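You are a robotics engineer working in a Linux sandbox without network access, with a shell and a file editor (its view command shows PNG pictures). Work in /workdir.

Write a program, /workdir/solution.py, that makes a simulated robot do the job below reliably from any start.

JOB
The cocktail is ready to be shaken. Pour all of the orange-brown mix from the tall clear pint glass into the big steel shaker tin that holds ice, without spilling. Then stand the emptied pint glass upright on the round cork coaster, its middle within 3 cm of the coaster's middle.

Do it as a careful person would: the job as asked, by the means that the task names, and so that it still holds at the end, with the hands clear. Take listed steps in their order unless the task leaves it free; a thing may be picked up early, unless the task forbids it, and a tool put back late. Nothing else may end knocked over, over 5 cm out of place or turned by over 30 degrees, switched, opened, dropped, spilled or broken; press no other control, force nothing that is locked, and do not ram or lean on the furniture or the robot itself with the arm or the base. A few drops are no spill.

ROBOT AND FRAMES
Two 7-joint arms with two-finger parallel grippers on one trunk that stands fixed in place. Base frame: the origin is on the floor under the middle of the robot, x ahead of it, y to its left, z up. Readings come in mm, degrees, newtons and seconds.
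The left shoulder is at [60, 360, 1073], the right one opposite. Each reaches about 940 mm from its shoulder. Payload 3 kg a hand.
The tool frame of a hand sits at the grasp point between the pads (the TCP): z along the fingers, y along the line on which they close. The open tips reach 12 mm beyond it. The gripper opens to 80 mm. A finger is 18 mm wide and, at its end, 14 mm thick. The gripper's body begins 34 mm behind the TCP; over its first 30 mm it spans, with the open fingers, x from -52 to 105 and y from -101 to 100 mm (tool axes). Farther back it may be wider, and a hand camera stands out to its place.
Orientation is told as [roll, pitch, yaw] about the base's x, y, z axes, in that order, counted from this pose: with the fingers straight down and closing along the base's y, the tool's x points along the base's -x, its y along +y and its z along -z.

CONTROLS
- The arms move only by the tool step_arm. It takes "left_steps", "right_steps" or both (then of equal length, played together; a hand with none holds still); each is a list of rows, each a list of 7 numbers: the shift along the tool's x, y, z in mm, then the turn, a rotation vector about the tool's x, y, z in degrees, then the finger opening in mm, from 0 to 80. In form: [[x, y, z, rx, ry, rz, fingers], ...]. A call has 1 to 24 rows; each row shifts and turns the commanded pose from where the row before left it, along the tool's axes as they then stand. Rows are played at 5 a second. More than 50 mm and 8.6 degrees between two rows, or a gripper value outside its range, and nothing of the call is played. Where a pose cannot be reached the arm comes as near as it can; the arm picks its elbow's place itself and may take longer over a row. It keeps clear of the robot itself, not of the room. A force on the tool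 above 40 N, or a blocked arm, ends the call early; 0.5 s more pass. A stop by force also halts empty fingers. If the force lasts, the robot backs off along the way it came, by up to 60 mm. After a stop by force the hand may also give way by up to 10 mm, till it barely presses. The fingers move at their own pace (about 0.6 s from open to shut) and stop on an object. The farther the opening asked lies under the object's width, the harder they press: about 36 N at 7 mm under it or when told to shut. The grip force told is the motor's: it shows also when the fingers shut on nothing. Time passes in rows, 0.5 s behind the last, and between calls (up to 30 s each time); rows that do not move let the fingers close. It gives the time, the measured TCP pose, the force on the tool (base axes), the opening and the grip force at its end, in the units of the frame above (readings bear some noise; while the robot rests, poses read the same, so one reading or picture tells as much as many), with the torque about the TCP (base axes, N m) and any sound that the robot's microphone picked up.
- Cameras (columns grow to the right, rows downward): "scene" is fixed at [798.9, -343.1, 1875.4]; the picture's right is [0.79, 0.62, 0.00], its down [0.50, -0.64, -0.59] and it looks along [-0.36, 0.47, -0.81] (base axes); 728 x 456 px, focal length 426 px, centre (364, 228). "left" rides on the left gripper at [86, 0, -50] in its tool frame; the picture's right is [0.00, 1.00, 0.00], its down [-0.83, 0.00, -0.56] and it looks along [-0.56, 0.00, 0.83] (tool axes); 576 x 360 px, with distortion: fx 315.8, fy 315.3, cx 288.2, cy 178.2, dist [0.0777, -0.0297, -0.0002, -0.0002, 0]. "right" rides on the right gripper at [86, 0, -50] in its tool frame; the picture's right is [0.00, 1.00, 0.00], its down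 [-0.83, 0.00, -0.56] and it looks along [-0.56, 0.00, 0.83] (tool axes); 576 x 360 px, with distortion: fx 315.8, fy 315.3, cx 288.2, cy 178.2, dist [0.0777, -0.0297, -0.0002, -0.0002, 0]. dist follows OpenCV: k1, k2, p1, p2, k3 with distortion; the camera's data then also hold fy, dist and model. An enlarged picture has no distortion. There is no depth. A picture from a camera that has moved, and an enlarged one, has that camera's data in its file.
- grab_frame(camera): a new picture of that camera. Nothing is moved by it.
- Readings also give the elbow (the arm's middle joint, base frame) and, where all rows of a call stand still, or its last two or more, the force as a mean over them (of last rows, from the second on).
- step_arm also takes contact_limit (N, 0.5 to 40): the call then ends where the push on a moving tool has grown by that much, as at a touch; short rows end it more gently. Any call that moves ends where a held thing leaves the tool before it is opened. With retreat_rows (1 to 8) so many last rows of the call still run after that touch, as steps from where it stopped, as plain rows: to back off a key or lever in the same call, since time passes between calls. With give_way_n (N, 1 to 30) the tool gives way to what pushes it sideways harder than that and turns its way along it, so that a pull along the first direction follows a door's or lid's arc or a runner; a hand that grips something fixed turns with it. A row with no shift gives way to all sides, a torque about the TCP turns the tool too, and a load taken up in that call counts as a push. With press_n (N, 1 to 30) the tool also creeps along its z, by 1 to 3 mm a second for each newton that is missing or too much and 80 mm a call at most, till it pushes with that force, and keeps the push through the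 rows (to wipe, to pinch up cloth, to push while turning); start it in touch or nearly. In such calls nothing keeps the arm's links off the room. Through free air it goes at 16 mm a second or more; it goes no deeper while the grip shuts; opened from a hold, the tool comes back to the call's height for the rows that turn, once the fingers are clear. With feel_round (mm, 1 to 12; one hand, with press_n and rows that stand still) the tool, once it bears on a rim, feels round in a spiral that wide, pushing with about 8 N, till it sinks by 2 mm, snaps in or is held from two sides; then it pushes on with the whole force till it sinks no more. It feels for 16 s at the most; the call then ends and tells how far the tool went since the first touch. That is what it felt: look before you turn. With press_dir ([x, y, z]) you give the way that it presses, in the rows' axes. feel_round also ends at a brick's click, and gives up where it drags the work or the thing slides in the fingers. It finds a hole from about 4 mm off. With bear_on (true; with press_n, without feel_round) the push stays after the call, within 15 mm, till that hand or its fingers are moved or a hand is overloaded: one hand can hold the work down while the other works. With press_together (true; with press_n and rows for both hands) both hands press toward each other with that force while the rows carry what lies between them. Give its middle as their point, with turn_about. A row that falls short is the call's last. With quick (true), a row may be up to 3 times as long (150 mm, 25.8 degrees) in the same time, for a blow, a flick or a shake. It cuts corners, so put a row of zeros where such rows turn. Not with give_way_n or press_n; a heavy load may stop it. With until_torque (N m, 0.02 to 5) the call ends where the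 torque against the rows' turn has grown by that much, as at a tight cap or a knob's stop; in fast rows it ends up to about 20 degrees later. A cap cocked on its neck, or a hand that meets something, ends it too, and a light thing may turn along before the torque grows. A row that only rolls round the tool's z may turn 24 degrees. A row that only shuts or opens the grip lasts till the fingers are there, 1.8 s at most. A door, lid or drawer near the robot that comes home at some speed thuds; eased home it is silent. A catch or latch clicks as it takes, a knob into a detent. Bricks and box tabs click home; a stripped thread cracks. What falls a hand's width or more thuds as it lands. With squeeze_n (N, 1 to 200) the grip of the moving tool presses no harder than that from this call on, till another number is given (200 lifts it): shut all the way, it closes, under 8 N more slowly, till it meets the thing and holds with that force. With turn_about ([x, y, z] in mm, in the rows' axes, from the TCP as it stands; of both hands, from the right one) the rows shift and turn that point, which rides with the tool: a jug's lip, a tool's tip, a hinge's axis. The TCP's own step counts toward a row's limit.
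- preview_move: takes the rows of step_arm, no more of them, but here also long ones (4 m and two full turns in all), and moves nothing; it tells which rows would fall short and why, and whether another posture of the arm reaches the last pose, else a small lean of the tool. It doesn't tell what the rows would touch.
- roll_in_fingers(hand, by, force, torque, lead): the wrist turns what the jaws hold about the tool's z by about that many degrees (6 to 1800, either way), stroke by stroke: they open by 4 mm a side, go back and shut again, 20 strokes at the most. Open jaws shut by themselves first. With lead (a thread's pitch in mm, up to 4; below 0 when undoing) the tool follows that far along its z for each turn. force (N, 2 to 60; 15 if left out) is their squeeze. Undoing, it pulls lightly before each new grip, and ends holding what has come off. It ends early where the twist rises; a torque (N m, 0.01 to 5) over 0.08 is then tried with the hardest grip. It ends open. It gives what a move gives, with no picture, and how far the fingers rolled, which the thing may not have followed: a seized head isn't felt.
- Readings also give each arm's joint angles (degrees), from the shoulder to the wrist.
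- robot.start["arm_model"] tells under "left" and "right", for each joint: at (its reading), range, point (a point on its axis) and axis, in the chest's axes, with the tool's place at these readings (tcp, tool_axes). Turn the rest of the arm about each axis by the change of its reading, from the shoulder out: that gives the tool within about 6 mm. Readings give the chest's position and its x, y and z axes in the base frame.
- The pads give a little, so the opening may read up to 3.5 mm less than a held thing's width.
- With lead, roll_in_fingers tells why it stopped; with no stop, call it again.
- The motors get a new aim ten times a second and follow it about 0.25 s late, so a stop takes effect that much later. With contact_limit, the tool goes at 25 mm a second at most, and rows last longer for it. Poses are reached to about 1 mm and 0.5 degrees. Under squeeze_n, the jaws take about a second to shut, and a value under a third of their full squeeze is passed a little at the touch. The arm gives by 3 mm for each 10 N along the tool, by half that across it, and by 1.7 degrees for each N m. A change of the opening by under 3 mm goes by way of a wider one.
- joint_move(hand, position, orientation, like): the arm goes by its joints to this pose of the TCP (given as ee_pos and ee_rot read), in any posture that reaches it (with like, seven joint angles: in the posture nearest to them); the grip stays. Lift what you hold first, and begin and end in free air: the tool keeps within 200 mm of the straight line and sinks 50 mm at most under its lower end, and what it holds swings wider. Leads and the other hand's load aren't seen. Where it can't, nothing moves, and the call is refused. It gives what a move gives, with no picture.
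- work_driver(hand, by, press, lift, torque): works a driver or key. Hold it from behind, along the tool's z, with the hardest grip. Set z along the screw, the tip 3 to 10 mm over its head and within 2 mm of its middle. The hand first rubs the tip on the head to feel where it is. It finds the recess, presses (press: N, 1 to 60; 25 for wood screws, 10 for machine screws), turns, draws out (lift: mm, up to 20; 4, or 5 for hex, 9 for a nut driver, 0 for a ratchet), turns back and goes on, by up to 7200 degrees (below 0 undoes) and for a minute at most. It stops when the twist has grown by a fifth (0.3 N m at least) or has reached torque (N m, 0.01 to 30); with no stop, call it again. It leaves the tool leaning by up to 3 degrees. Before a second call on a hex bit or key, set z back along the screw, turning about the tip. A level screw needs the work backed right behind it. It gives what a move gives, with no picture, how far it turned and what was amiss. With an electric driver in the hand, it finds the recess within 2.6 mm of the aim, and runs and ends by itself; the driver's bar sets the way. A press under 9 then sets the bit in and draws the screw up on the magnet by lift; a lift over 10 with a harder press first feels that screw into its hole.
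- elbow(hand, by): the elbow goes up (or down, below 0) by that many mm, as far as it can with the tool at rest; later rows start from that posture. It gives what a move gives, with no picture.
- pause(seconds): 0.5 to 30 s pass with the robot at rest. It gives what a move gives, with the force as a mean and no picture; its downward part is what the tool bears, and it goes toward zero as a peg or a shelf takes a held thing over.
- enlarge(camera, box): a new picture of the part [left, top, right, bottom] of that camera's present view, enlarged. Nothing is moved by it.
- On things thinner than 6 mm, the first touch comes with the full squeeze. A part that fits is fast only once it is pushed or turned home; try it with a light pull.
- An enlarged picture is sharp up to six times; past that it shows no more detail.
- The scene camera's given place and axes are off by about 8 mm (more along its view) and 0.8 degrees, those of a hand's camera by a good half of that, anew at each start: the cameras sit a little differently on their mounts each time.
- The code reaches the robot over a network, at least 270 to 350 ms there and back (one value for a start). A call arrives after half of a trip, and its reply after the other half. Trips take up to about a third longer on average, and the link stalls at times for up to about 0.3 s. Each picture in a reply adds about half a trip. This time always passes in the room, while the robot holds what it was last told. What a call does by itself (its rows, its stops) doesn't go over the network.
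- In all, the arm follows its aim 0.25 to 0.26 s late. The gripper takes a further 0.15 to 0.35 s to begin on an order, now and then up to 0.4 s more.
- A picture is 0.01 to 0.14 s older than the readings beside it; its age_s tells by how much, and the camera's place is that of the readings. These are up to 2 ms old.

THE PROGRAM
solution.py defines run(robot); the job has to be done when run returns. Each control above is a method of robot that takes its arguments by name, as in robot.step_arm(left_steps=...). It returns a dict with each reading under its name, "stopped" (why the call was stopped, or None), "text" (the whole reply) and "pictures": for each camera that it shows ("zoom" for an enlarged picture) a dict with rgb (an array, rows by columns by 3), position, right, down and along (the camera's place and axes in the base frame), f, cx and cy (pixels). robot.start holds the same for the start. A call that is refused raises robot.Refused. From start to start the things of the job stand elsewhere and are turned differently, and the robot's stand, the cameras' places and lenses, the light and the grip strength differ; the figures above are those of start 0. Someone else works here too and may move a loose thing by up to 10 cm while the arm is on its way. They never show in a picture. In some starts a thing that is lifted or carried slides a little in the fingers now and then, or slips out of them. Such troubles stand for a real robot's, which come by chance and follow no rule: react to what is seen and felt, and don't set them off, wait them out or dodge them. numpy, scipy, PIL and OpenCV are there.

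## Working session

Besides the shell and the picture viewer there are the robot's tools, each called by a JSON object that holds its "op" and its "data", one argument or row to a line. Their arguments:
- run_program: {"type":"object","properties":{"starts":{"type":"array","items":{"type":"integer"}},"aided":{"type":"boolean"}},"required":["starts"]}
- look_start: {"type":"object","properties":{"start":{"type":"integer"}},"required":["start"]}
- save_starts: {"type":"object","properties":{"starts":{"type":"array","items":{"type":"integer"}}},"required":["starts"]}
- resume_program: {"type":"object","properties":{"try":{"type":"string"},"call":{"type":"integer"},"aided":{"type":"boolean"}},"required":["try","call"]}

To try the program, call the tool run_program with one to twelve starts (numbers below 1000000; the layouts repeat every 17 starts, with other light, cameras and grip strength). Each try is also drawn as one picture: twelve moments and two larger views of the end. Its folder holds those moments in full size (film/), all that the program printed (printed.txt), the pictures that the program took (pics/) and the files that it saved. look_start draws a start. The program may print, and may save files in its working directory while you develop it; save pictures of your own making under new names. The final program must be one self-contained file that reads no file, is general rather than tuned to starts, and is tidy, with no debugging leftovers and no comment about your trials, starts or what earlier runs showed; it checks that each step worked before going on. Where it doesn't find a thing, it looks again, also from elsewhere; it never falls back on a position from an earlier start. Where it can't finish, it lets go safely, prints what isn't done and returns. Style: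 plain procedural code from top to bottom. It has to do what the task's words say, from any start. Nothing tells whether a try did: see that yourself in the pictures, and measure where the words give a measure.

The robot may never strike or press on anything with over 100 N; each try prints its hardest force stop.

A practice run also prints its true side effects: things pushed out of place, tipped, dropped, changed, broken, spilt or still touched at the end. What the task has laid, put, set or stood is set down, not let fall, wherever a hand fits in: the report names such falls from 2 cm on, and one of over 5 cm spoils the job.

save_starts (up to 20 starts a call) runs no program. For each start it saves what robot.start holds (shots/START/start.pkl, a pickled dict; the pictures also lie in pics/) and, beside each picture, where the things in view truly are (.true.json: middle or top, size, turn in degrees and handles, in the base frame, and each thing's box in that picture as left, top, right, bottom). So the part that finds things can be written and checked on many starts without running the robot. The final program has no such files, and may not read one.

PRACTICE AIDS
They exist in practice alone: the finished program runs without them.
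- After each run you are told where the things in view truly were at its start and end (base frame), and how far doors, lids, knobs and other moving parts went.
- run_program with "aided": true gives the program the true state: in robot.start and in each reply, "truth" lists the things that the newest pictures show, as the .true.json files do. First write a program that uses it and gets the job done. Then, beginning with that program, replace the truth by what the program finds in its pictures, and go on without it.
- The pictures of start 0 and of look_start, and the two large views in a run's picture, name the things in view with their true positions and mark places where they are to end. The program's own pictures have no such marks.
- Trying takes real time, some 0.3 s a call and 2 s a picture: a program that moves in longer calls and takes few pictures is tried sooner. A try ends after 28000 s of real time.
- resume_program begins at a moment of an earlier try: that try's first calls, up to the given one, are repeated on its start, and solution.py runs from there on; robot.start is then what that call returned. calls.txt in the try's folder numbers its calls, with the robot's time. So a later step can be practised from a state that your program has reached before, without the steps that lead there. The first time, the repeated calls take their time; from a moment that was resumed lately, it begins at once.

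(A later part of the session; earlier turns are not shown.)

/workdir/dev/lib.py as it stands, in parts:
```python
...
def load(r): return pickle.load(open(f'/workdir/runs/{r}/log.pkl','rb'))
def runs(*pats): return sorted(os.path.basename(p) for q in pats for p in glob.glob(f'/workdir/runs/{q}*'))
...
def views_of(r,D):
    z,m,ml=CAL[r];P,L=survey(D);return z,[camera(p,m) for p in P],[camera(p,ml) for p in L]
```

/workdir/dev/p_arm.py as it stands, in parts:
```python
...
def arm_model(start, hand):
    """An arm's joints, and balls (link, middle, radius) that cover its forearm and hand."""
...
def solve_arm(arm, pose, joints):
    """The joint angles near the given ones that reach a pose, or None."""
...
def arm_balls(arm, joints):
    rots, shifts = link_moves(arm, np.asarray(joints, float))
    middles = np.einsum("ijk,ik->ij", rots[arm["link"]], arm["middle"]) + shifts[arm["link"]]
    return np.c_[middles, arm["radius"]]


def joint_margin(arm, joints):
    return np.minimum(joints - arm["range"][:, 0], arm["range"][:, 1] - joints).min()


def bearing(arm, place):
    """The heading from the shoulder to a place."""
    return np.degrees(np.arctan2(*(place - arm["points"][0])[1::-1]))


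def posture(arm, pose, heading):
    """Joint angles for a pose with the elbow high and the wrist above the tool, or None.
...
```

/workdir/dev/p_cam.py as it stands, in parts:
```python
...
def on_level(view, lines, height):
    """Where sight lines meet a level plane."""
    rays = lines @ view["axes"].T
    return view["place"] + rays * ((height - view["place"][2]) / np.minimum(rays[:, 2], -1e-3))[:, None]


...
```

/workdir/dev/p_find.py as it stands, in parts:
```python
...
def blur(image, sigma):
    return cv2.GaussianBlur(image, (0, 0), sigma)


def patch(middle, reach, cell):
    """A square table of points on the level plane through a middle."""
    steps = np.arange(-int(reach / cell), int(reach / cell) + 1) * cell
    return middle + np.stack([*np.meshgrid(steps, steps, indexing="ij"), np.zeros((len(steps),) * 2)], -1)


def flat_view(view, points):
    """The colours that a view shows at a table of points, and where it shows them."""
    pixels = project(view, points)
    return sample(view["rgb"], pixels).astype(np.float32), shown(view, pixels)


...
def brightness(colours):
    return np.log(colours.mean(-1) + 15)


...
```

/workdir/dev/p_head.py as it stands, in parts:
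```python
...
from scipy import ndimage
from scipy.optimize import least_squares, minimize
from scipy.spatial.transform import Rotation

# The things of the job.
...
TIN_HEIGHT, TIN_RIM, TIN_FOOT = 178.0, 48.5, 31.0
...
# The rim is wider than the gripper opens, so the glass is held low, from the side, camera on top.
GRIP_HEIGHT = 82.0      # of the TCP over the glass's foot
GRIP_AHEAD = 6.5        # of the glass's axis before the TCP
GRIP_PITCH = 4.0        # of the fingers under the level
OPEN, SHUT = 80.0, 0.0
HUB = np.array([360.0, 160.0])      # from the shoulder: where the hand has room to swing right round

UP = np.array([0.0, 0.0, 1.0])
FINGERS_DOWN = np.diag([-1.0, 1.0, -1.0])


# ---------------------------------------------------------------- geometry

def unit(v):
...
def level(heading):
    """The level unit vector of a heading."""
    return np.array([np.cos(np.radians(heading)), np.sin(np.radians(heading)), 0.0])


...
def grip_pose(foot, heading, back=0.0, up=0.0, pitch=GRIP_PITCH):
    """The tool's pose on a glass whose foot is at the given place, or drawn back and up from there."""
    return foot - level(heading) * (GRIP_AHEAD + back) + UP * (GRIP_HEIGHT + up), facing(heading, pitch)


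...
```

```bash
cd /workdir; cat dev/e5.py; cat dev/lib.py; cat dev/t3.py; cat dev/t8.py
```

```text
import pickle
CL=np.array([(434,-156,37,79),(481,-211,27,66),(438,-345,37,79),(466,214,27,66),(505,161,27,66),(412,298,22,122),(430,428,42,263),(530,478,37,306),(705,350,48,100),(675,215,48,178),(450,-620,90,70)],float)
def clear(S,cl):
    dr=np.maximum(0,np.hypot(S[:,None,0]-cl[:,0],S[:,None,1]-cl[:,1])-cl[:,2]);dz=np.maximum(0,S[:,None,2]-910-cl[:,3])
    return min((np.hypot(dr,dz)-S[:,None,3]).min(),(S[:10,2]-S[:10,3]).min()-910)
TR={};LOG=[];TXT=open('log.txt','w')
def say(*a): print(*a,file=TXT,flush=True)
def note(r,tag=''):
    for t in r.get('truth') or []:
        if t['name'] in('pint mixing glass','coaster','steel shaker tin'):
            if t['name'] in TR and np.linalg.norm(np.array(t['centre'])-TR[t['name']])>12 and not (t['name'][0]=='p' and t['centre'][2]>986) and tag not in('set','back'): print('MOVED',tag,t['name'],t['centre'],TR[t['name']])
            TR[t['name']]=np.array(t['centre'],float)
def snap(robot,job,cam,tag,box=None):
    z=robot.grab_frame(camera=cam) if box is None else robot.enlarge(camera=cam,box=box);note(z,tag);r=job['now']
    LOG.append(dict(tag=tag,cam=cam,pic=z['pictures'][cam if box is None else 'zoom'],now={k:v for k,v in r.items() if k not in('pictures',)},truth=dict(TR),all=z.get('truth'),aim=job['right']))
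    say(tag,r['time_s'],r['right_ee_pos'],'err',(r['right_ee_pos']-job['right'][0]).round(1),'gap',r['right_finger_gap'],'F',r['right_force'],'q',r['right_joint angles'],r['stopped'],[(t['centre'],t['tilt']) for t in z.get('truth') or [] if t['name'][0]=='p'])
def best_heading(arm,foot,cl,swings,pen=15):
    out=[]
    for s in swings:
        h=bearing(arm,foot)+s;q=q0=posture(arm,grip_pose(foot,h),h);c=45;m=25
        for b,u,p in((0,0,4),(55,-6,4),(65,90,15),(70,215,20),(0,205,4)):
            if q is not None: q=solve_arm(arm,grip_pose(foot,h,b,u,p),q)
            if q is not None: c=min(c,clear(arm_balls(arm,q),cl));m=min(m,joint_margin(arm,q))
        if q is None: continue
        out.append((c+m*.3-(pen if s<180 else 0),s,h))
    say('best',max(out),posture(arm,grip_pose(foot,max(out)[2]),max(out)[2]).round());return max(out)[1:]
def carry(robot,job,arm,foot0,h0,foot1,h1):
    must(follow(robot,job,way_to(arm,job['right'],grip_pose(foot1,h1)),SHUT),'carry',job)
class Bad(Exception): pass
def must(ok,what,job):
    if not ok: print('FAILED',what,job['now']['stopped'],job['now']['right_ee_pos'],job['now']['right_finger_gap']);raise Bad
def run(robot):
    job={'now':robot.start,'right':tool_pose(robot.start),'left':tool_pose(robot.start,'left')}
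    try: run1(robot,job)
    except Bad: snap(robot,job,'right','bad');snap(robot,job,'scene','bad')
    finally: pickle.dump(dict(start={k:v for k,v in robot.start.items()},log=LOG),open('log.pkl','wb'))
def zoom(pic,p):
    u,v=project(camera(pic),p);u=np.clip(u,96,480);v=np.clip(v+20,60,300);return [int(u-96),int(v-60),int(u+96),int(v+60)]
def watch(robot,job,arm,T):
    h=bearing(arm,T)+328-90;R=turn(UP,h)@FINGERS_DOWN
    must(follow(robot,job,[(np.r_[T[:2],1490]-level(h)*170-R@[86,0,-50],R)],OPEN,hand='left'),'watch',job)
def run1(robot,job):
    note(robot.start);arm=arm_model(robot.start,'right')
    F=lambda path,grip,step=45.,what='',**k:must(follow(robot,job,path,grip,step,**k),what,job)
    R=facing(-60,18);pose=(np.array([500,470,1550.])-R@[86,0,-50],R)
    F([(np.array([450,420,1450.]),facing(210,90)),(np.array([500,450,1450.]),facing(270,60)),pose],OPEN,hand='left',what='park')
    snap(robot,job,'left','park')
    for i,(x,y,h,p) in enumerate([(400,-260,-15,56),(620,-260,-45,56),(620,60,-10,56),(430,220,25,50),(380,20,15,56),(360,-100,0,28)]):
        R=facing(h,p);pose=(np.array([x,y,1430.])-R@[86,0,-50],R)
        ok=follow(robot,job,way_to(arm,job['right'],pose) if i==0 else [pose],OPEN)
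        if not ok: print('survey short',i)
        snap(robot,job,'right','survey%d %s'%(i,ok))
    T=TR['steel shaker tin'].copy();cl=CL.copy();cl[:,:2]+=T[:2]-[675,215]
    for attempt in range(3):
        G=np.r_[TR['pint mixing glass'][:2],910]
        s,h=best_heading(arm,G,cl,range(25,340,5))
        pose=grip_pose(G,h,70,215,20);F(way_to(arm,job['right'],pose),OPEN,what='high');snap(robot,job,'right','high')
        moved=lambda:np.linalg.norm(TR['pint mixing glass'][:2]-G[:2])>3
        if moved(): continue
        F([grip_pose(G,h,65,90,15)],OPEN,what='hover');snap(robot,job,'right','hover')
        if not moved():
            F([grip_pose(G,h,55,45),grip_pose(G,h,55,-6)],OPEN,20,'low');snap(robot,job,'right','low')
        if not moved():
            F([grip_pose(G,h,24,-6)],OPEN,10,'near');snap(robot,job,'right','near')
        if not moved(): break
        F([grip_pose(G,h,50,job['right'][0][2]-976),grip_pose(G,h,70,260)],OPEN,30,'away')
    F([grip_pose(G,h,0,-6),grip_pose(G,h)],OPEN,6,'in');snap(robot,job,'right','in')
    set_fingers(robot,job,SHUT);gap=job['now']['right_finger_gap'];gaps=[gap]
    F([grip_pose(G,h,0,20)],SHUT,8,'lift');snap(robot,job,'right','lifted');gaps.append(job['now']['right_finger_gap'])
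    F([grip_pose(G,h,0,205)],SHUT,25,'up');snap(robot,job,'right','up');gaps.append(job['now']['right_finger_gap'])
    def pp(phi):
        R=facing(hp);l=level(hp+90);lip=R.T@(level(hp)*7+l*43.5+[0,0,65+slid])
        Rp=turn(np.cross(UP,l),phi)@R
        d=np.interp(phi,[0,30,62],[100,65,20]);H=np.interp(phi,[0,45,75,100],[70,50,24,16])+np.interp(phi,[105,135],[0,12])
        return np.array([T[0],T[1],1088+H])-l*d-level(hp)*4-Rp@lip,Rp
    foot=G+UP*205;slid=0
    for attempt in range(3):
        T=TR['steel shaker tin'].copy();hp=bearing(arm,T)+328
        ready=pp(0)[0]+level(hp)*7;ready[2]=1115
        carry(robot,job,arm,foot,h,ready,hp);foot,h=ready,hp
        snap(robot,job,'left','tin');snap(robot,job,'left','tinzoom',zoom(LOG[-1]['pic'],foot+UP*147));snap(robot,job,'right','tin')
        if np.linalg.norm(T-TR['steel shaker tin'])<3: break
    gaps.append(job['now']['right_finger_gap'])
    slid=(gap-gaps[-1])/.19
    F([pp(0)],SHUT,25,'ready');snap(robot,job,'left','ready')
    F([pp(a) for a in range(4,61,4)],SHUT,what='tilt');snap(robot,job,'left','tilt60');snap(robot,job,'left','tiltzoom',zoom(LOG[-1]['pic'],np.r_[T[:2],1170]-level(hp+90)*40));gaps.append(job['now']['right_finger_gap'])
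    F([pp(a) for a in [64,70,78,86,94,102,110,118,126,132,135]],SHUT,what='pour')
    job['now']=robot.pause(seconds=2);snap(robot,job,'left','poured');gaps.append(job['now']['right_finger_gap'])
    F([pp(a) for a in range(132,-1,-6)]+[grip_pose(foot,h)],SHUT,what='back');snap(robot,job,'right','upright');snap(robot,job,'left','upright');snap(robot,job,'left','upzoom',zoom(LOG[-1]['pic'],foot+UP*147));gaps.append(job['now']['right_finger_gap'])
    for attempt in range(3):
        C=np.r_[TR['coaster'][:2],916];s,hc=best_heading(arm,C,cl,range(25,340,5),25)
        moved=lambda:np.linalg.norm(TR['coaster'][:2]-C[:2])>3
        carry(robot,job,arm,foot,h,C+UP*200,hc);foot,h=C+UP*200,hc;snap(robot,job,'right','over');snap(robot,job,'left','over')
        if moved(): continue
        slid=(gap-job['now']['right_finger_gap'])/.19;F([grip_pose(C,h,0,28-slid)],SHUT,25,'overlow');snap(robot,job,'right','overlow')
        if not moved(): break
        F([grip_pose(foot,h)],SHUT,25)
    gaps.append(job['now']['right_finger_gap']);print('gaps',gaps)
    follow(robot,job,[grip_pose(C,h,0,max(-15-slid,-26))],SHUT,4,contact_limit=3);snap(robot,job,'right','set')
    set_fingers(robot,job,OPEN)
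    p,R=job['right']
    F([(p-level(h)*55,R)],OPEN,10,'back');snap(robot,job,'right','back')
    F([grip_pose(C,h,55,45),grip_pose(C,h,65,90,15)],OPEN,25,'check');snap(robot,job,'right','check')
    F([grip_pose(C,h,70,215,20)],OPEN,what='end');snap(robot,job,'left','end')
import pickle,glob,time,os,sys
for f in ('head','arm','move','cam','find'): exec(open(f'/workdir/dev/p_{f}.py').read())
np.set_printoptions(linewidth=220,suppress=True,precision=1)
def load(r): return pickle.load(open(f'/workdir/runs/{r}/log.pkl','rb'))
def runs(*pats): return sorted(os.path.basename(p) for q in pats for p in glob.glob(f'/workdir/runs/{q}*'))
def tagged(D,tag,cam=None): return [l for l in D['log'] if l['tag'].split()[0].rstrip('0123456789')==tag and (cam is None or l['cam']==cam)]
def survey(D): return [D['start']['pictures']['right']]+[l['pic'] for l in tagged(D,'survey')],[D['start']['pictures']['left'],tagged(D,'park')[0]['pic']]
CAL=pickle.load(open('/workdir/dev/cal2.pkl','rb')) if os.path.exists('/workdir/dev/cal2.pkl') else {}
def views_of(r,D):
    z,m,ml=CAL[r];P,L=survey(D);return z,[camera(p,m) for p in P],[camera(p,ml) for p in L]
exec(open('dev/p_head.py').read());exec(open('dev/p_cam.py').read());import pickle,time
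CAL=pickle.load(open('dev/cal.pkl','rb'))
CL=np.array([(434,-156,37,79),(481,-211,27,66),(438,-345,37,79),(466,214,27,66),(505,161,27,66),(412,298,22,122),(430,428,42,263),(530,478,37,306),(690,335,48,100),(675,215,48,178),(450,-620,90,70)],float)
X,Y=np.meshgrid(np.arange(220,940,2.),np.arange(-600,520,2.),indexing='ij')
out=[]
for s in (7,10,14):
    D=pickle.load(open(f'runs/005_start{s}/log.pkl','rb'));L=[l['pic'] for l in D['log'] if l['tag'].startswith('survey')]
    z,m,ml=CAL[s]
    V=[camera(p,m) for p in [D['start']['pictures']['right']]+L]+[camera(D['start']['pictures']['left'],ml),camera(D['log'][0]['pic'],ml)]
    G=np.stack([X,Y,X*0+z],-1)
    O=[];M=[];C=[]
    blur=lambda a,s:cv2.GaussianBlur(a,(0,0),s)
    for v in V:
        px=project(v,G);g=np.log(sample(gray(v['rgb']).astype(np.float32),px)+10);M.append(shown(v,px));C.append(sample(v['rgb'],px))
        h=blur(g,0.6)-blur(g,2.0);O.append(h)
    N=[]
    for j in range(len(V)):
        for i in range(j):
            n=blur(O[i]*O[j],2.2)/np.sqrt(blur(O[i]**2,2.2)*blur(O[j]**2,2.2)+1e-7)
            N.append(np.where(M[i]&M[j],n,-1))
    N=np.sort(N,0)
    Cm=np.array(C,float);Cm[~np.array(M)]=np.nan;med=np.nan_to_num(np.nanmedian(Cm,0)).astype(np.uint8)[...,::-1].copy()
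    ims=[med]+[cv2.applyColorMap((np.clip((n-0.5)*2,0,1)*255).astype(np.uint8),cv2.COLORMAP_VIRIDIS) for n in (N[-1],N[-2])]
    T=D['log'][0]['truth']['steel shaker tin']
    for im in ims:
        for c in CL: cv2.circle(im,(int((c[1]+T[1]-215+600)/2),int((c[0]+T[0]-675-220)/2)),int(c[2]/2),(0,0,255),1)
    out.append(np.hstack(ims))
cv2.imwrite('dev/v.png',np.vstack(out))
exec(open('dev/lib.py').read())
N={'tin':'steel shaker tin','glass':'pint mixing glass','coaster':'coaster'}
def rep(name,V,foot,reach,tr):
    P,S=find(name,V,foot,reach);d=np.linalg.norm((P-tr)[...,:2],axis=-1);p,s=peak(P,np.where(d<20,S,-1))
    return '%s %.0f %.2f/%.2f'%(name[0],np.linalg.norm((p-tr)[:2]),s,S[d>=20].max())
for r in runs(*sys.argv[1:]):
    D=load(r);z,VR,VL=views_of(r,D);T=D['log'][0]['truth'];o=[]
    for n in N: o.append(rep(n,VR+VL,np.array([600,0,z]),400,T[N[n]]))
    o.append('| L')
    for n in N: o.append(rep(n,VL[1:],np.r_[T[N[n]][:2],z],130,T[N[n]]))
    for tag in('high','hover','low'):
        for l in tagged(D,tag)[:1]: o+=['|',tag,rep('glass',[camera(l['pic'],CAL[r][1])],np.r_[T[N['glass']][:2],z],130,T[N['glass']])]
    print(r[4:],*o)
```

```bash
cd /workdir; ls runs; cat > dev/t9.py <<'E'
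exec(open('dev/lib.py').read())
CL=np.array([(434,-156,37,79),(481,-211,27,66),(438,-345,37,79),(466,214,27,66),(505,161,27,66),(412,298,22,122),(430,428,42,263),(530,478,37,306),(705,350,48,100),(675,215,48,178),(450,-620,90,70)],float)
out=[]
for r in sys.argv[1:]:
    D=load(r);z,VR,VL=views_of(r,D);V=VR+VL
    G=patch(np.array([560,0,z]),520,2.)[90:-50]
    O=[];M=[];C=[]
    for v in V:
        c,m=flat_view(v,G);g=brightness(c);M.append(m);C.append(c);O.append(blur(g,0.6)-blur(g,2.0))
    N=[]
    for j in range(len(V)):
        for i in range(j):
            n=blur(O[i]*O[j],2.2)/np.sqrt(blur(O[i]**2,2.2)*blur(O[j]**2,2.2)+1e-7)
            N.append(np.where(M[i]&M[j],n,-1))
    N=np.sort(N,0)
    Cm=np.array(C,float);Cm[~np.array(M)]=np.nan;med=np.nan_to_num(np.nanmedian(Cm,0)).astype(np.uint8)[...,::-1].copy()
    ims=[med]+[cv2.applyColorMap((np.clip((n-0.5)*2,0,1)*255).astype(np.uint8),cv2.COLORMAP_VIRIDIS) for n in (N[-1],N[-2])]
    T=D['log'][0]['truth']['steel shaker tin']
    for im in ims:
        for c in CL: cv2.circle(im,(int((c[1]+T[1]-215-G[0,0,1])/2),int((c[0]+T[0]-675-G[0,0,0])/2)),int(c[2]/2),(0,0,255),1)
    out.append(np.hstack(ims))
cv2.imwrite('dev/v.png',np.vstack(out))
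E
python3 -c "
import pickle;print(list(pickle.load(open('dev/cal2.pkl','rb'))))"
```

```text
002_start4
003_start0
004_start0
005_start1
005_start10
005_start14
005_start2
005_start3
005_start7
006_start11
006_start12
006_start13
006_start15
006_start16
006_start17
006_start3
006_start4
006_start5
006_start6
006_start8
006_start9
007_start3
008_start3
009_start3
010_start3
011_start11
011_start12
011_start13
011_start15
011_start16
011_start4
011_start5
011_start6
011_start8
011_start9
012_start6
013_start11
013_start12
013_start16
013_start27
013_start3
013_start4
013_start41
013_start52
013_start8
014_start4
['011_start11', '011_start12', '011_start13', '011_start15', '011_start16', '011_start4', '011_start5', '011_start6', '011_start8', '011_start9', '012_start6', '013_start11', '013_start12', '013_start16', '013_start27', '013_start3', '013_start4', '013_start41', '013_start52', '013_start8']
```

```bash
cd /workdir; python3 dev/t9.py 013_start27 013_start41 013_start52
```

```text
/workdir/dev/t9.py:16: RuntimeWarning: All-NaN slice encountered
  Cm=np.array(C,float);Cm[~np.array(M)]=np.nan;med=np.nan_to_num(np.nanmedian(Cm,0)).astype(np.uint8)[...,::-1].copy()
```

View /workdir/dev/v.png

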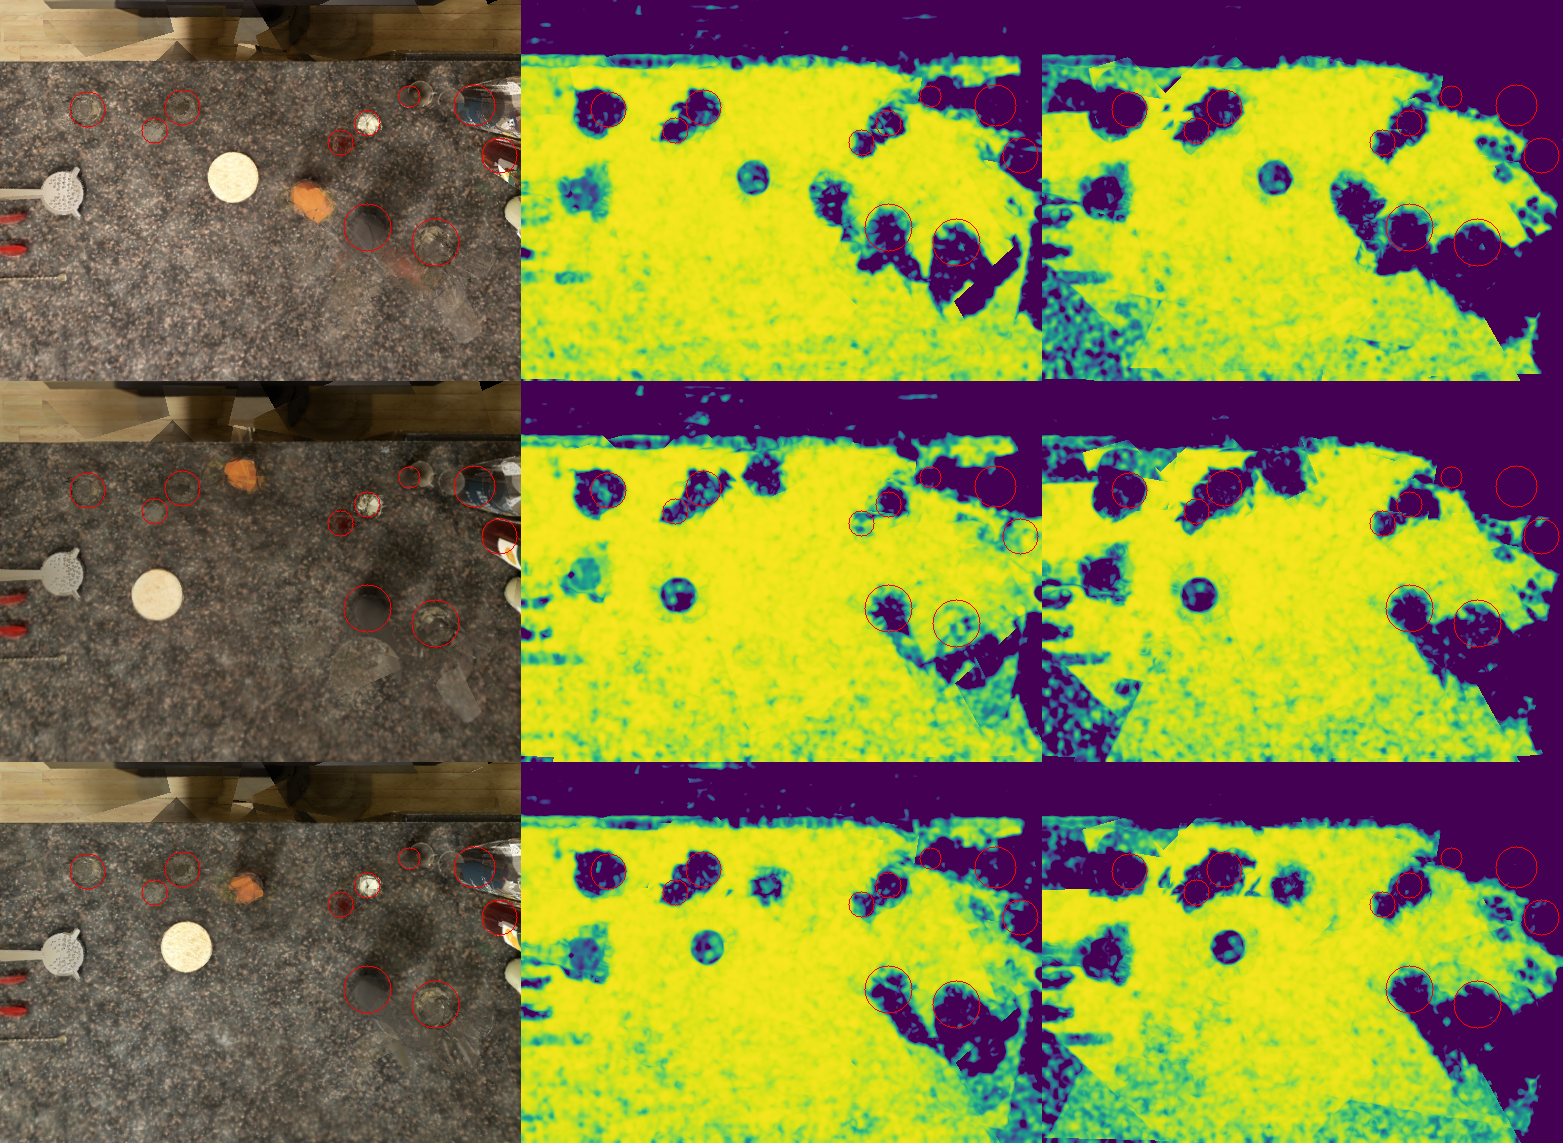

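```bash
cd /workdir; cat > dev/p_clutter.py <<'E'
def clutter_map(views, middle):
    """What stands on the counter, as columns (x, y, radius, top).

    The bare counter shows the same specks from every side. Where the views disagree something stands,
    and it is no higher than a level through which a view sees bare counter.
    """
    cell = 2.0
    points = patch(middle, 560, cell)
    specks, seen = [], []
    for view in views:
        colours, visible = flat_view(view, points)
        specks.append(blur(brightness(colours), 0.6) - blur(brightness(colours), 2.0))
        seen.append(visible)
    power = [blur(s * s, 2.2) for s in specks]
    agreed = np.zeros((len(views), *points.shape[:2]), int)
    for j in range(len(views)):
        for i in range(j):
            alike = blur(specks[i] * specks[j], 2.2) > 0.75 * np.sqrt(power[i] * power[j] + 1e-7)
            agreed[[i, j]] += alike & seen[i] & seen[j]
    bare = ndimage.binary_opening(agreed.sum(0) >= 4, iterations=2)
    counter = cv2.fillConvexPoly(np.zeros(bare.shape, np.uint8), cv2.convexHull(cv2.findNonZero(np.uint8(bare))), 1)
    blocked = ndimage.binary_opening(~bare & (counter > 0), iterations=3)
    columns = points[::3, ::3][blocked[::3, ::3]]
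    tops = np.full(len(columns), 330.0)
    for height in (260.0, 190.0, 130.0, 85.0):
        for view, clear in zip(views, agreed > 0):
            behind = on_level(view, (columns + UP * height - view["place"]) @ view["axes"], middle[2])
            index = (behind - points[0, 0])[:, :2].T / cell
            tops[ndimage.map_coordinates(ndimage.binary_erosion(clear, iterations=2), index, order=0)] = height
    return np.c_[columns[:, :2], np.full(len(columns), 6.0), middle[2] + tops]
E
cat > dev/t10.py <<'E'
exec(open('dev/lib.py').read());exec(open('dev/p_clutter.py').read())
CL=np.array([(434,-156,37,79),(481,-211,27,66),(438,-345,37,79),(466,214,27,66),(505,161,27,66),(412,298,22,122),(430,428,42,263),(530,478,37,306),(705,350,48,100),(675,215,48,178),(450,-620,90,70)],float)
out=[]
col={85:(0,160,0),130:(0,200,200),190:(0,120,255),260:(0,0,255),330:(255,0,255)}
for r in runs(*sys.argv[1:]):
    D=load(r);z,VR,VL=views_of(r,D);t=time.time();C=clutter_map(VR+VL,np.array([600,0,z]));print(r,len(C),round(time.time()-t,1))
    im=np.zeros((380,560,3),np.uint8);px=lambda x,y:(int((y+560)/2),int((x-240)/2))
    for c in C: cv2.circle(im,px(c[0],c[1]),2,col[int(round(c[3]-z))],-1)
    T=D['log'][0]['truth']['steel shaker tin']
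    for c in CL: cv2.circle(im,px(c[0]+T[0]-675,c[1]+T[1]-215),int(c[2]/2),(255,255,255),1)
    for n,rr in(('coaster',50),('pint mixing glass',43)): cv2.circle(im,px(*D['log'][0]['truth'][n][:2]),rr//2,(255,200,0),1)
    out.append(im)
while len(out)%3: out.append(out[0]*0)
cv2.imwrite('dev/v.png',np.vstack([np.hstack(out[i:i+3]) for i in range(0,len(out),3)]))
E
python3 dev/t10.py 013
```

```text
013_start11 7125 1.8
013_start12 5605 1.5
013_start16 4415 1.6
013_start27 4858 1.6
013_start3 5070 1.9
013_start4 4862 1.6
013_start41 5065 1.6
013_start52 4945 1.8
013_start8 5754 1.7
```

View /workdir/dev/v.png

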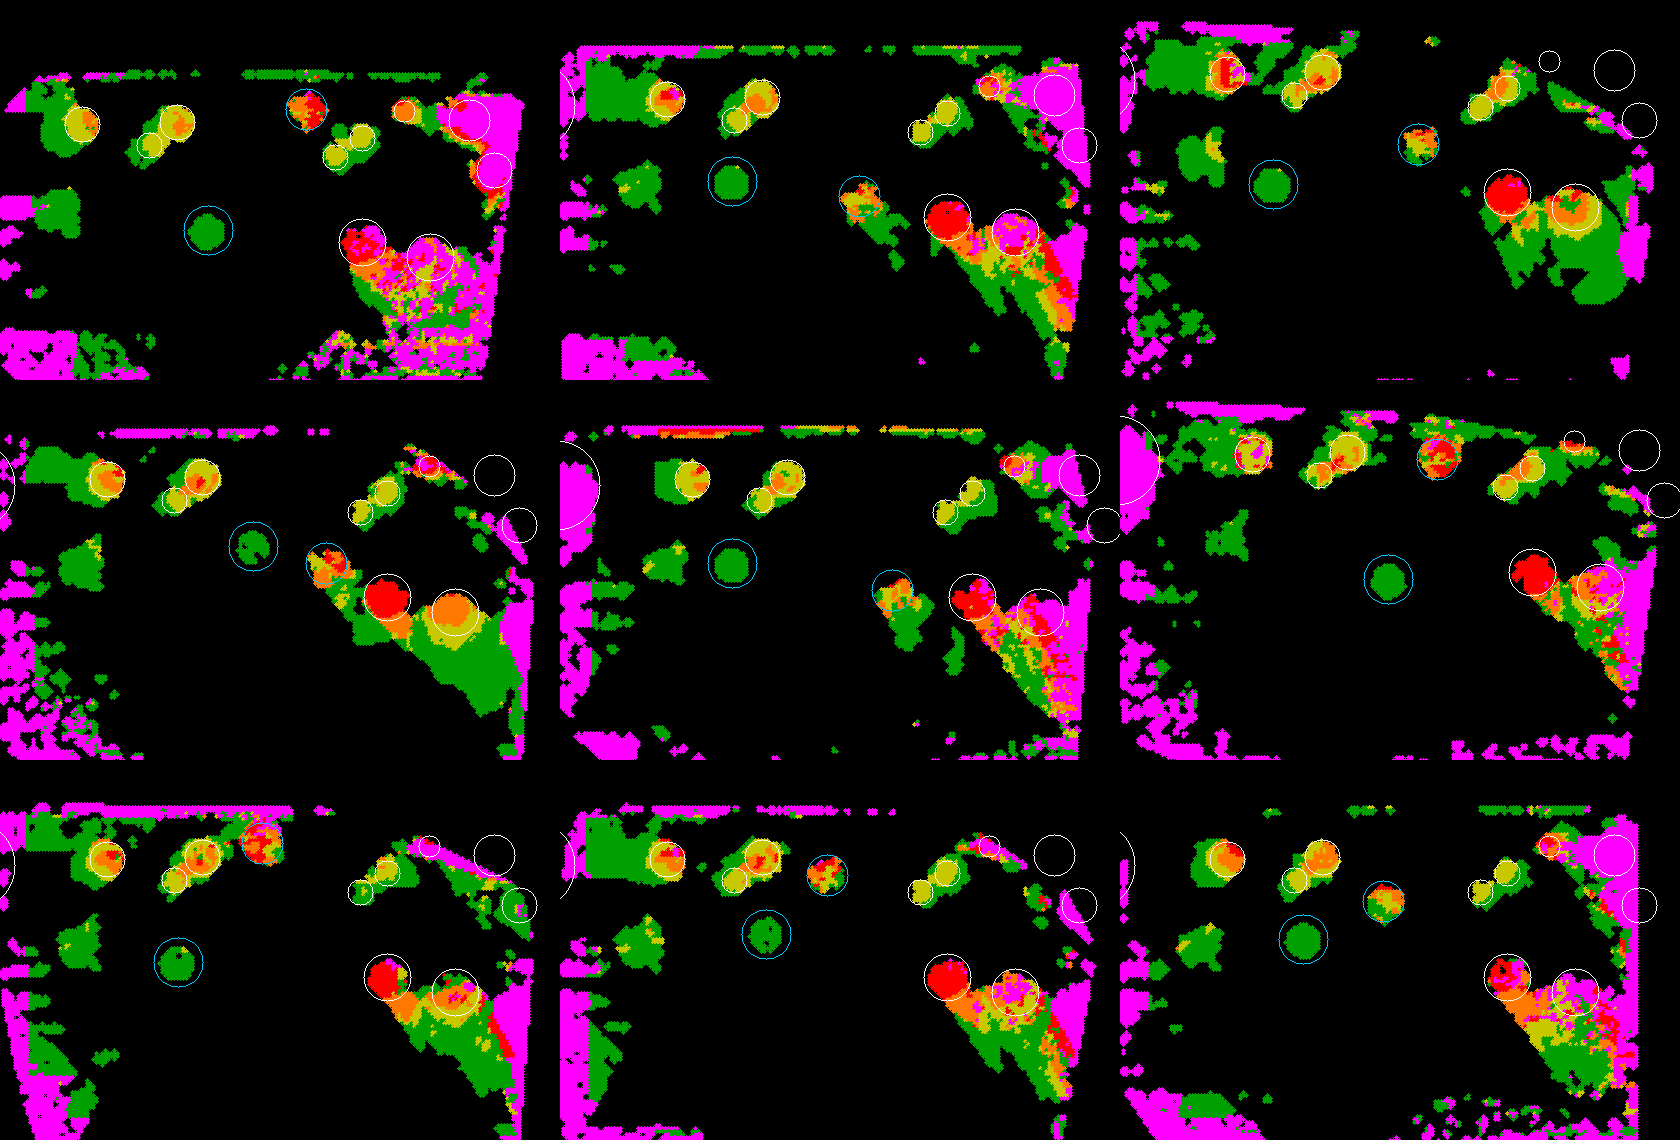

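```bash
cd /workdir; cat > dev/p_clutter.py <<'E'
def clutter_map(views, middle):
    """What stands on the counter, as columns (x, y, radius, top).

    The bare counter shows the same specks from every side. Where the views disagree something stands,
    and it is no higher than a level through which a view sees bare counter.
    """
    cell = 2.0
    points = patch(middle, 600, cell)
    colours, seen = zip(*(flat_view(view, points) for view in views))
    specks = [blur(brightness(c), 0.6) - blur(brightness(c), 2.0) for c in colours]
    power = [blur(s * s, 2.2) for s in specks]
    agreed = np.zeros((len(views), *points.shape[:2]), int)
    for j in range(len(views)):
        for i in range(j):
            alike = blur(specks[i] * specks[j], 2.2) > 0.75 * np.sqrt(power[i] * power[j] + 1e-7)
            agreed[[i, j]] += alike & seen[i] & seen[j]
    bare = ndimage.binary_opening(agreed.sum(0) >= 4, iterations=2)
    front = points[ndimage.binary_opening(bare, iterations=12)][:, 0].min(initial=middle[0])
    blocked = ndimage.binary_opening(~bare & (points[..., 0] > front + 20), iterations=4)
    columns = points[::3, ::3][blocked[::3, ::3]]
    tops = np.full(len(columns), 330.0)
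    for view, clear in zip(views, agreed > 0):
        clear = ndimage.binary_erosion(clear, iterations=2)
        for height in range(80, 330, 20):
            behind = on_level(view, (columns + UP * height - view["place"]) @ view["axes"], middle[2])
            through = ndimage.map_coordinates(clear, (behind - points[0, 0])[:, :2].T / cell, order=0)
            tops[through] = np.minimum(tops[through], height)
    return np.c_[columns[:, :2], np.full(len(columns), 6.0), middle[2] + tops]
E
cat > dev/t10.py <<'E'
exec(open('dev/lib.py').read());exec(open('dev/p_clutter.py').read())
CL=np.array([(434,-156,37,79),(481,-211,27,66),(438,-345,37,79),(466,214,27,66),(505,161,27,66),(412,298,22,122),(430,428,42,263),(530,478,37,306),(705,350,48,100),(675,215,48,178),(450,-620,90,70)],float)
out=[];MAP={}
cm=cv2.applyColorMap(np.arange(256,dtype=np.uint8)[None],cv2.COLORMAP_JET)[0]
for r in runs(*sys.argv[1:]):
    D=load(r);z,VR,VL=views_of(r,D);t=time.time();C=clutter_map(VR+VL,np.array([600,0,z]));MAP[r]=C
    im=np.zeros((380,560,3),np.uint8);px=lambda x,y:(int((y+560)/2),int((x-240)/2))
    for c in C: cv2.circle(im,px(c[0],c[1]),2,cm[int((c[3]-z-50)*.9)].tolist(),-1)
    T=D['log'][0]['truth']['steel shaker tin']
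    for c in CL: cv2.circle(im,px(c[0]+T[0]-675,c[1]+T[1]-215),int(c[2]/2),(255,255,255),1)
    for n,rr in(('coaster',50),('pint mixing glass',43)): cv2.circle(im,px(*D['log'][0]['truth'][n][:2]),rr//2,(255,0,255),1)
    out.append(cv2.resize(im,None,fx=.7,fy=.7,interpolation=cv2.INTER_AREA))
pickle.dump(MAP,open('dev/map.pkl','wb'))
while len(out)%4: out.append(out[0]*0)
cv2.imwrite('dev/v.png',np.vstack([np.hstack(out[i:i+4]) for i in range(0,len(out),4)]))
E
python3 dev/t10.py 011 012 013
```

```text
(no output)
```

View /workdir/dev/v.png

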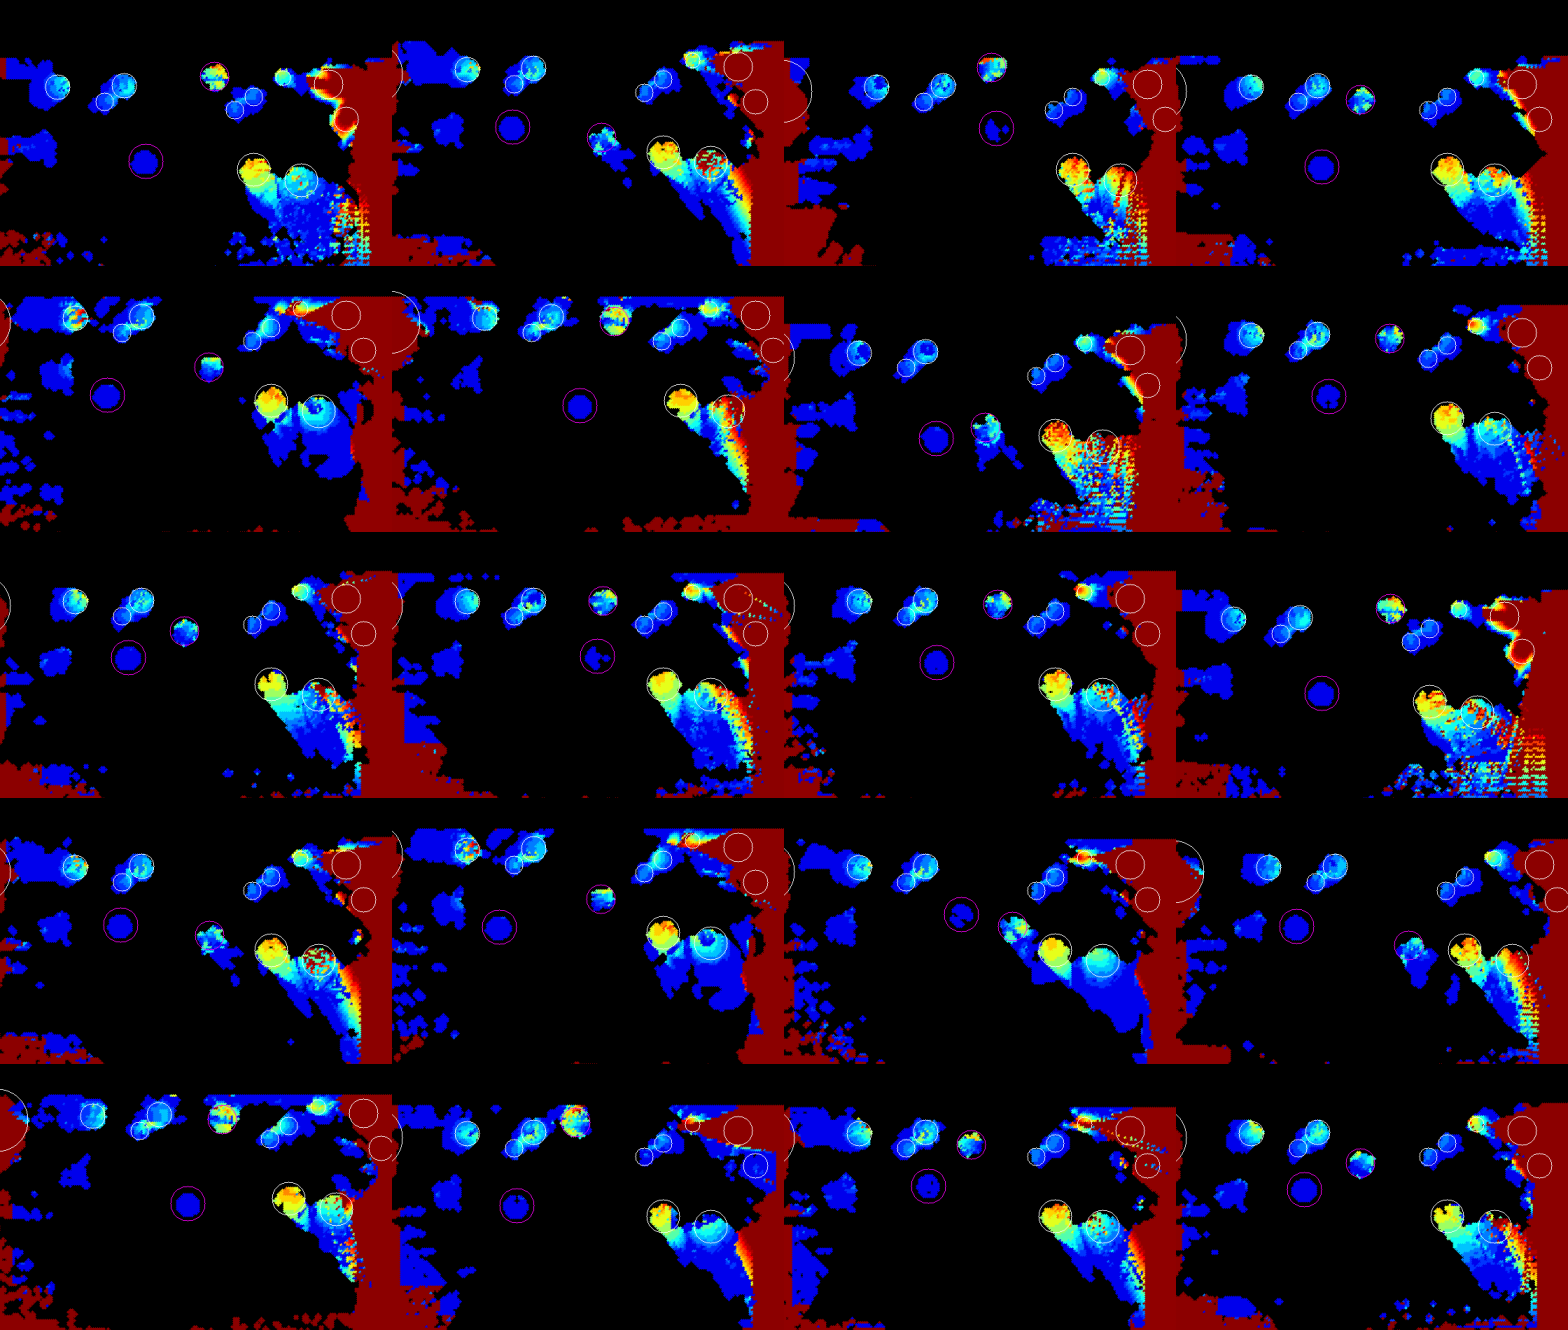

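```bash
cd /workdir; cat > dev/p_clutter.py <<'E'
def clutter_map(views, middle):
    """Points that fill whatever stands on the counter, and the room that no view shows.

    The bare counter shows the same specks from every side. Where the views disagree something stands,
    and it is no higher than a level through which a view sees bare counter.
    """
    cell = 2.0
    points = patch(middle, 600, cell)
    colours, seen = zip(*(flat_view(view, points) for view in views))
    specks = [blur(brightness(c), 0.6) - blur(brightness(c), 2.0) for c in colours]
    power = [blur(s * s, 2.2) for s in specks]
    agreed = np.zeros((len(views), *points.shape[:2]), int)
    for j in range(len(views)):
        for i in range(j):
            alike = blur(specks[i] * specks[j], 2.2) > 0.75 * np.sqrt(power[i] * power[j] + 1e-7)
            agreed[[i, j]] += alike & seen[i] & seen[j]
    bare = ndimage.binary_opening(agreed.sum(0) >= 4, iterations=2)
    front = points[ndimage.binary_opening(bare, iterations=12)][:, 0].min(initial=middle[0])
    blocked = ndimage.binary_opening(~bare & (points[..., 0] > front + 20), iterations=4)
    clear = [ndimage.binary_erosion(a > 0, iterations=2) for a in agreed]
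    layers = [points[::3, ::3][blocked[::3, ::3]]]
    for height in range(20, 340, 20):
        layer = layers[-1] + UP * 20
        for view, open_counter in zip(views, clear if height > LOW_CLUTTER else []):
            behind = on_level(view, (layer - UP * 20 - view["place"]) @ view["axes"], middle[2])
            layer = layer[~ndimage.map_coordinates(open_counter, (behind - points[0, 0])[:, :2].T / cell, order=0)]
        layers.append(layer)
    return np.concatenate(layers)
E
cat > dev/p_plan.py <<'E'
# ---------------------------------------------------------------- choosing the way in

def apart(a, b):
    """The level distance between places."""
    return np.linalg.norm((np.asarray(a) - b)[..., :2], axis=-1)


def way_in(foot, heading):
    """The open hand's poses from high over a glass down to the grip."""
    return [grip_pose(foot, heading, *stand) for stand in (HIGH, HOVER, NEAR, LOW, UNDER, GRIP)]


def obstacles(job):
    """A search tree of the clutter and the tin."""
    rings = [job["tin"] + level(a) * TIN_RIM + UP * z for a in range(0, 360, 10) for z in np.linspace(0, TIN_HEIGHT, 12)]
    return cKDTree(np.r_[job["clutter"], rings])


def room_along(job, tree, poses, joints):
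    """The least room round the arm at a list of poses, and its joints' least margin; None if out of reach."""
    room, margin = np.inf, np.inf
    for pose in poses:
        joints = None if joints is None else solve_arm(job["arm"], pose, joints)
        if joints is None:
            return None
        balls = arm_balls(job["arm"], joints)
        over_counter = (balls[:, 2] - balls[:, 3])[:FOREARM_BALLS].min() - job["counter"]
        room = min(room, over_counter, (tree.query(balls[:, :3], distance_upper_bound=150)[0] - balls[:, 3]).min())
        margin = min(margin, joint_margin(job["arm"], joints))
    return room, margin


def headings(job, tree, foot):
    """The headings from which the hand can work on a glass at a place, the best first.

    Those that swing the hand to the right are favoured, since the pour is done from that side.
    """
    ranked = []
    for swing in range(25, 340, 5):
        heading = bearing(job["arm"], foot) + swing
        poses = way_in(foot, heading)[::-1] + [grip_pose(foot, heading, 0, CARRY_HEIGHT)]
        result = room_along(job, tree, poses, posture(job["arm"], poses[0], heading))
        if result:
            ranked.append((min(result[0], 40) + 0.3 * min(result[1], 25) + 15 * (swing > 180), heading))
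    return [heading for _, heading in sorted(ranked, reverse=True)]
E
python3 - <<'E'
import re
s=open('/workdir/dev/p_head.py').read()
s=s.replace("from scipy.optimize import least_squares, minimize\n","from scipy.optimize import least_squares\nfrom scipy.spatial import cKDTree\n")
s=s.replace("GRIP_HEIGHT = 82.0 ","GRIP_HEIGHT = 80.0 ").replace("GRIP_AHEAD = 6.5 ","GRIP_AHEAD = 6.0 ")
s=s.replace("OPEN, SHUT = 80.0, 0.0\n","""OPEN, SHUT = 80.0, 0.0

# Where the hand stops on its way to the grip: drawn back, raised, and pitched down.
HIGH, HOVER, NEAR = (70, 215, 20), (65, 90, 15), (55, 45, GRIP_PITCH)
LOW, UNDER, GRIP = (55, -11, GRIP_PITCH), (0, -11, GRIP_PITCH), (0, 0, GRIP_PITCH)
CARRY_HEIGHT = 205.0    # of the glass's foot over the counter
LOW_CLUTTER = 80.0      # the least height given to a thing on the counter, since glass can be seen through
FOREARM_BALLS = 10
""")
open('/workdir/dev/p_head.py','w').write(s)
E
sed -i "s/for f in ('head','arm','move','cam','find')/for f in ('head','arm','move','cam','find','clutter','plan')/" dev/lib.py
cat > dev/t11.py <<'E'
exec(open('dev/lib.py').read())
CL=np.array([(434,-156,37,79),(481,-211,27,66),(438,-345,37,79),(466,214,27,66),(505,161,27,66),(412,298,22,122),(430,428,42,263),(530,478,37,306),(705,350,48,100),(675,215,48,178),(450,-620,90,70)],float)
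def clear(S,cl):
    dr=np.maximum(0,np.hypot(S[:,None,0]-cl[:,0],S[:,None,1]-cl[:,1])-cl[:,2]);dz=np.maximum(0,S[:,None,2]-910-cl[:,3])
    return min((np.hypot(dr,dz)-S[:,None,3]).min(),(S[:10,2]-S[:10,3]).min()-910)
for r in runs(*sys.argv[1:]):
    D=load(r);z,VR,VL=views_of(r,D);t=time.time();C=clutter_map(VR+VL,np.array([600,0,z]));T=D['log'][0]['truth']
    G,K,N=[np.r_[T[n][:2],z] for n in('pint mixing glass','coaster','steel shaker tin')]
    for p in(G,K,N): C=C[apart(C,p)>55]
    job=dict(arm=arm_model(D['start'],'right'),clutter=C,tin=N,counter=z);tree=obstacles(job);cl=CL.copy();cl[:,:2]+=N[:2]-[675,215];o=[]
    for foot in(G,K+UP*6):
        for h in headings(job,tree,foot)[:3]:
            P=way_in(foot,h)[::-1];q=posture(job['arm'],P[0],h);rm=room_along(job,tree,P,q);c=99
            for p in P: q=solve_arm(job['arm'],p,q);c=min(c,clear(arm_balls(job['arm'],q),cl))
            o.append('%3.0f:%3.0f/%3.0f m%2.0f'%(h-bearing(job['arm'],foot),rm[0],c,rm[1]))
        o.append('|')
    print(r[4:].ljust(8),*o,round(time.time()-t))
E
python3 dev/t11.py 011 012 013
```

```text
start11  325: 32/ 31 m26 320: 32/ 31 m28 330: 32/ 31 m23 | 300: 13/ 21 m62 305: 10/ 14 m57  95: 12/ 37 m41 | 7
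start12  325:  3/ -5 m39 320: -5/-11 m46  50:  7/ 32 m47 | 260: 10/ 12 m58 255:  8/ 20 m54 265:  2/  4 m62 | 7
start13  240: 32/ 33 m43 245: 32/ 33 m48 250: 32/ 33 m53 | 315: 33/ 27 m51 310: 29/ 22 m54  85: 38/ 39 m48 | 6
start15  280: 32/ 30 m59 300: 32/ 29 m42 285: 32/ 32 m55 | 290: 18/ 13 m62 270:  4/ 10 m44 285:  4/ -0 m58 | 6
start16   75: 17/ 32 m54  70: 10/ 32 m53  65:  4/ 32 m52 | 255: 17/ 38 m55 260: 13/ 38 m58 265: 11/ 38 m62 | 7
start4   115: 16/ 24 m42 110: 10/ 32 m47 120:  7/ 17 m38 |  65: 11/ 38 m49  70:  3/ 38 m49  25: -7/  5 m23 | 6
start5   320:  9/ -3 m47 315: -2/ -6 m53 325: -7/  3 m41 |  90: 12/ 38 m33  85: 10/ 38 m43 300: -6/ -4 m63 | 6
start6   320: 32/ 32 m27 315: 32/ 32 m30 310: 32/ 32 m33 | 105: 35/ 38 m46 290: 16/ 12 m57 285: 16/ 18 m61 | 7
start8   290: 31/ 22 m50 295: 28/ 21 m46 300: 21/ 13 m42 | 250: 19/ 11 m50 255: 14/ 24 m54 245: 11/  3 m45 | 6
start9   315: 32/ 32 m28 310: 32/ 32 m31 305: 32/ 32 m35 |  90: 38/ 38 m49  95: 38/ 38 m45  85: 38/ 38 m50 | 6
start6   320: 32/ 32 m27 315: 32/ 32 m30 310: 32/ 32 m33 | 105: 35/ 38 m46 290: 16/ 12 m57 285: 16/ 18 m61 | 7
start11  325: 32/ 32 m26 320: 32/ 32 m28 330: 32/ 32 m23 | 305: 15/ 14 m57 300: 13/ 21 m62  95: 12/ 38 m41 | 8
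start12  325:  3/ -5 m39 320: -5/-11 m46 315:-13/-11 m52 | 260: 10/ 12 m58 255:  8/ 20 m54 265:  2/  4 m62 | 8
start16   70: 19/ 32 m53  75: 19/ 32 m54  65: 15/ 32 m52 | 255: 12/ 38 m55 250:  7/ 38 m51 260:  4/ 38 m58 | 7
start27   50:  5/ 32 m46  55:  3/ 32 m47  60:  2/ 32 m47 | 290: 26/ 14 m56 295: 24/ 20 m51  95: 36/ 37 m55 | 6
start3   325: -1/ -9 m41  40:  6/ 32 m42  45:  4/ 32 m43 | 240:  9/ 20 m28 245:  8/ 12 m45 250:  0/  6 m50 | 8
start4   115: 13/ 24 m43 110: 10/ 32 m47 120:  5/ 17 m38 |  85: 38/ 38 m49  80: 38/ 38 m50  75: 37/ 38 m50 | 7
start41  250:  5/ 32 m54 255:  2/ 32 m58 270: -0/ 32 m49 | 250: 30/ 21 m36 255: 30/ 23 m46 260: 29/ 34 m51 | 5
start52  280: 32/ 31 m51 285: 32/ 31 m48 275: 32/ 26 m55 | 275: -7/  1 m63 255: -8/-12 m53 280:-12/ -5 m59 | 7
start8   290: 31/ 22 m50 295: 28/ 21 m46 300: 21/ 13 m42 | 255: 14/ 24 m54 250: 14/ 12 m50 260:  8/ 19 m58 | 7
```

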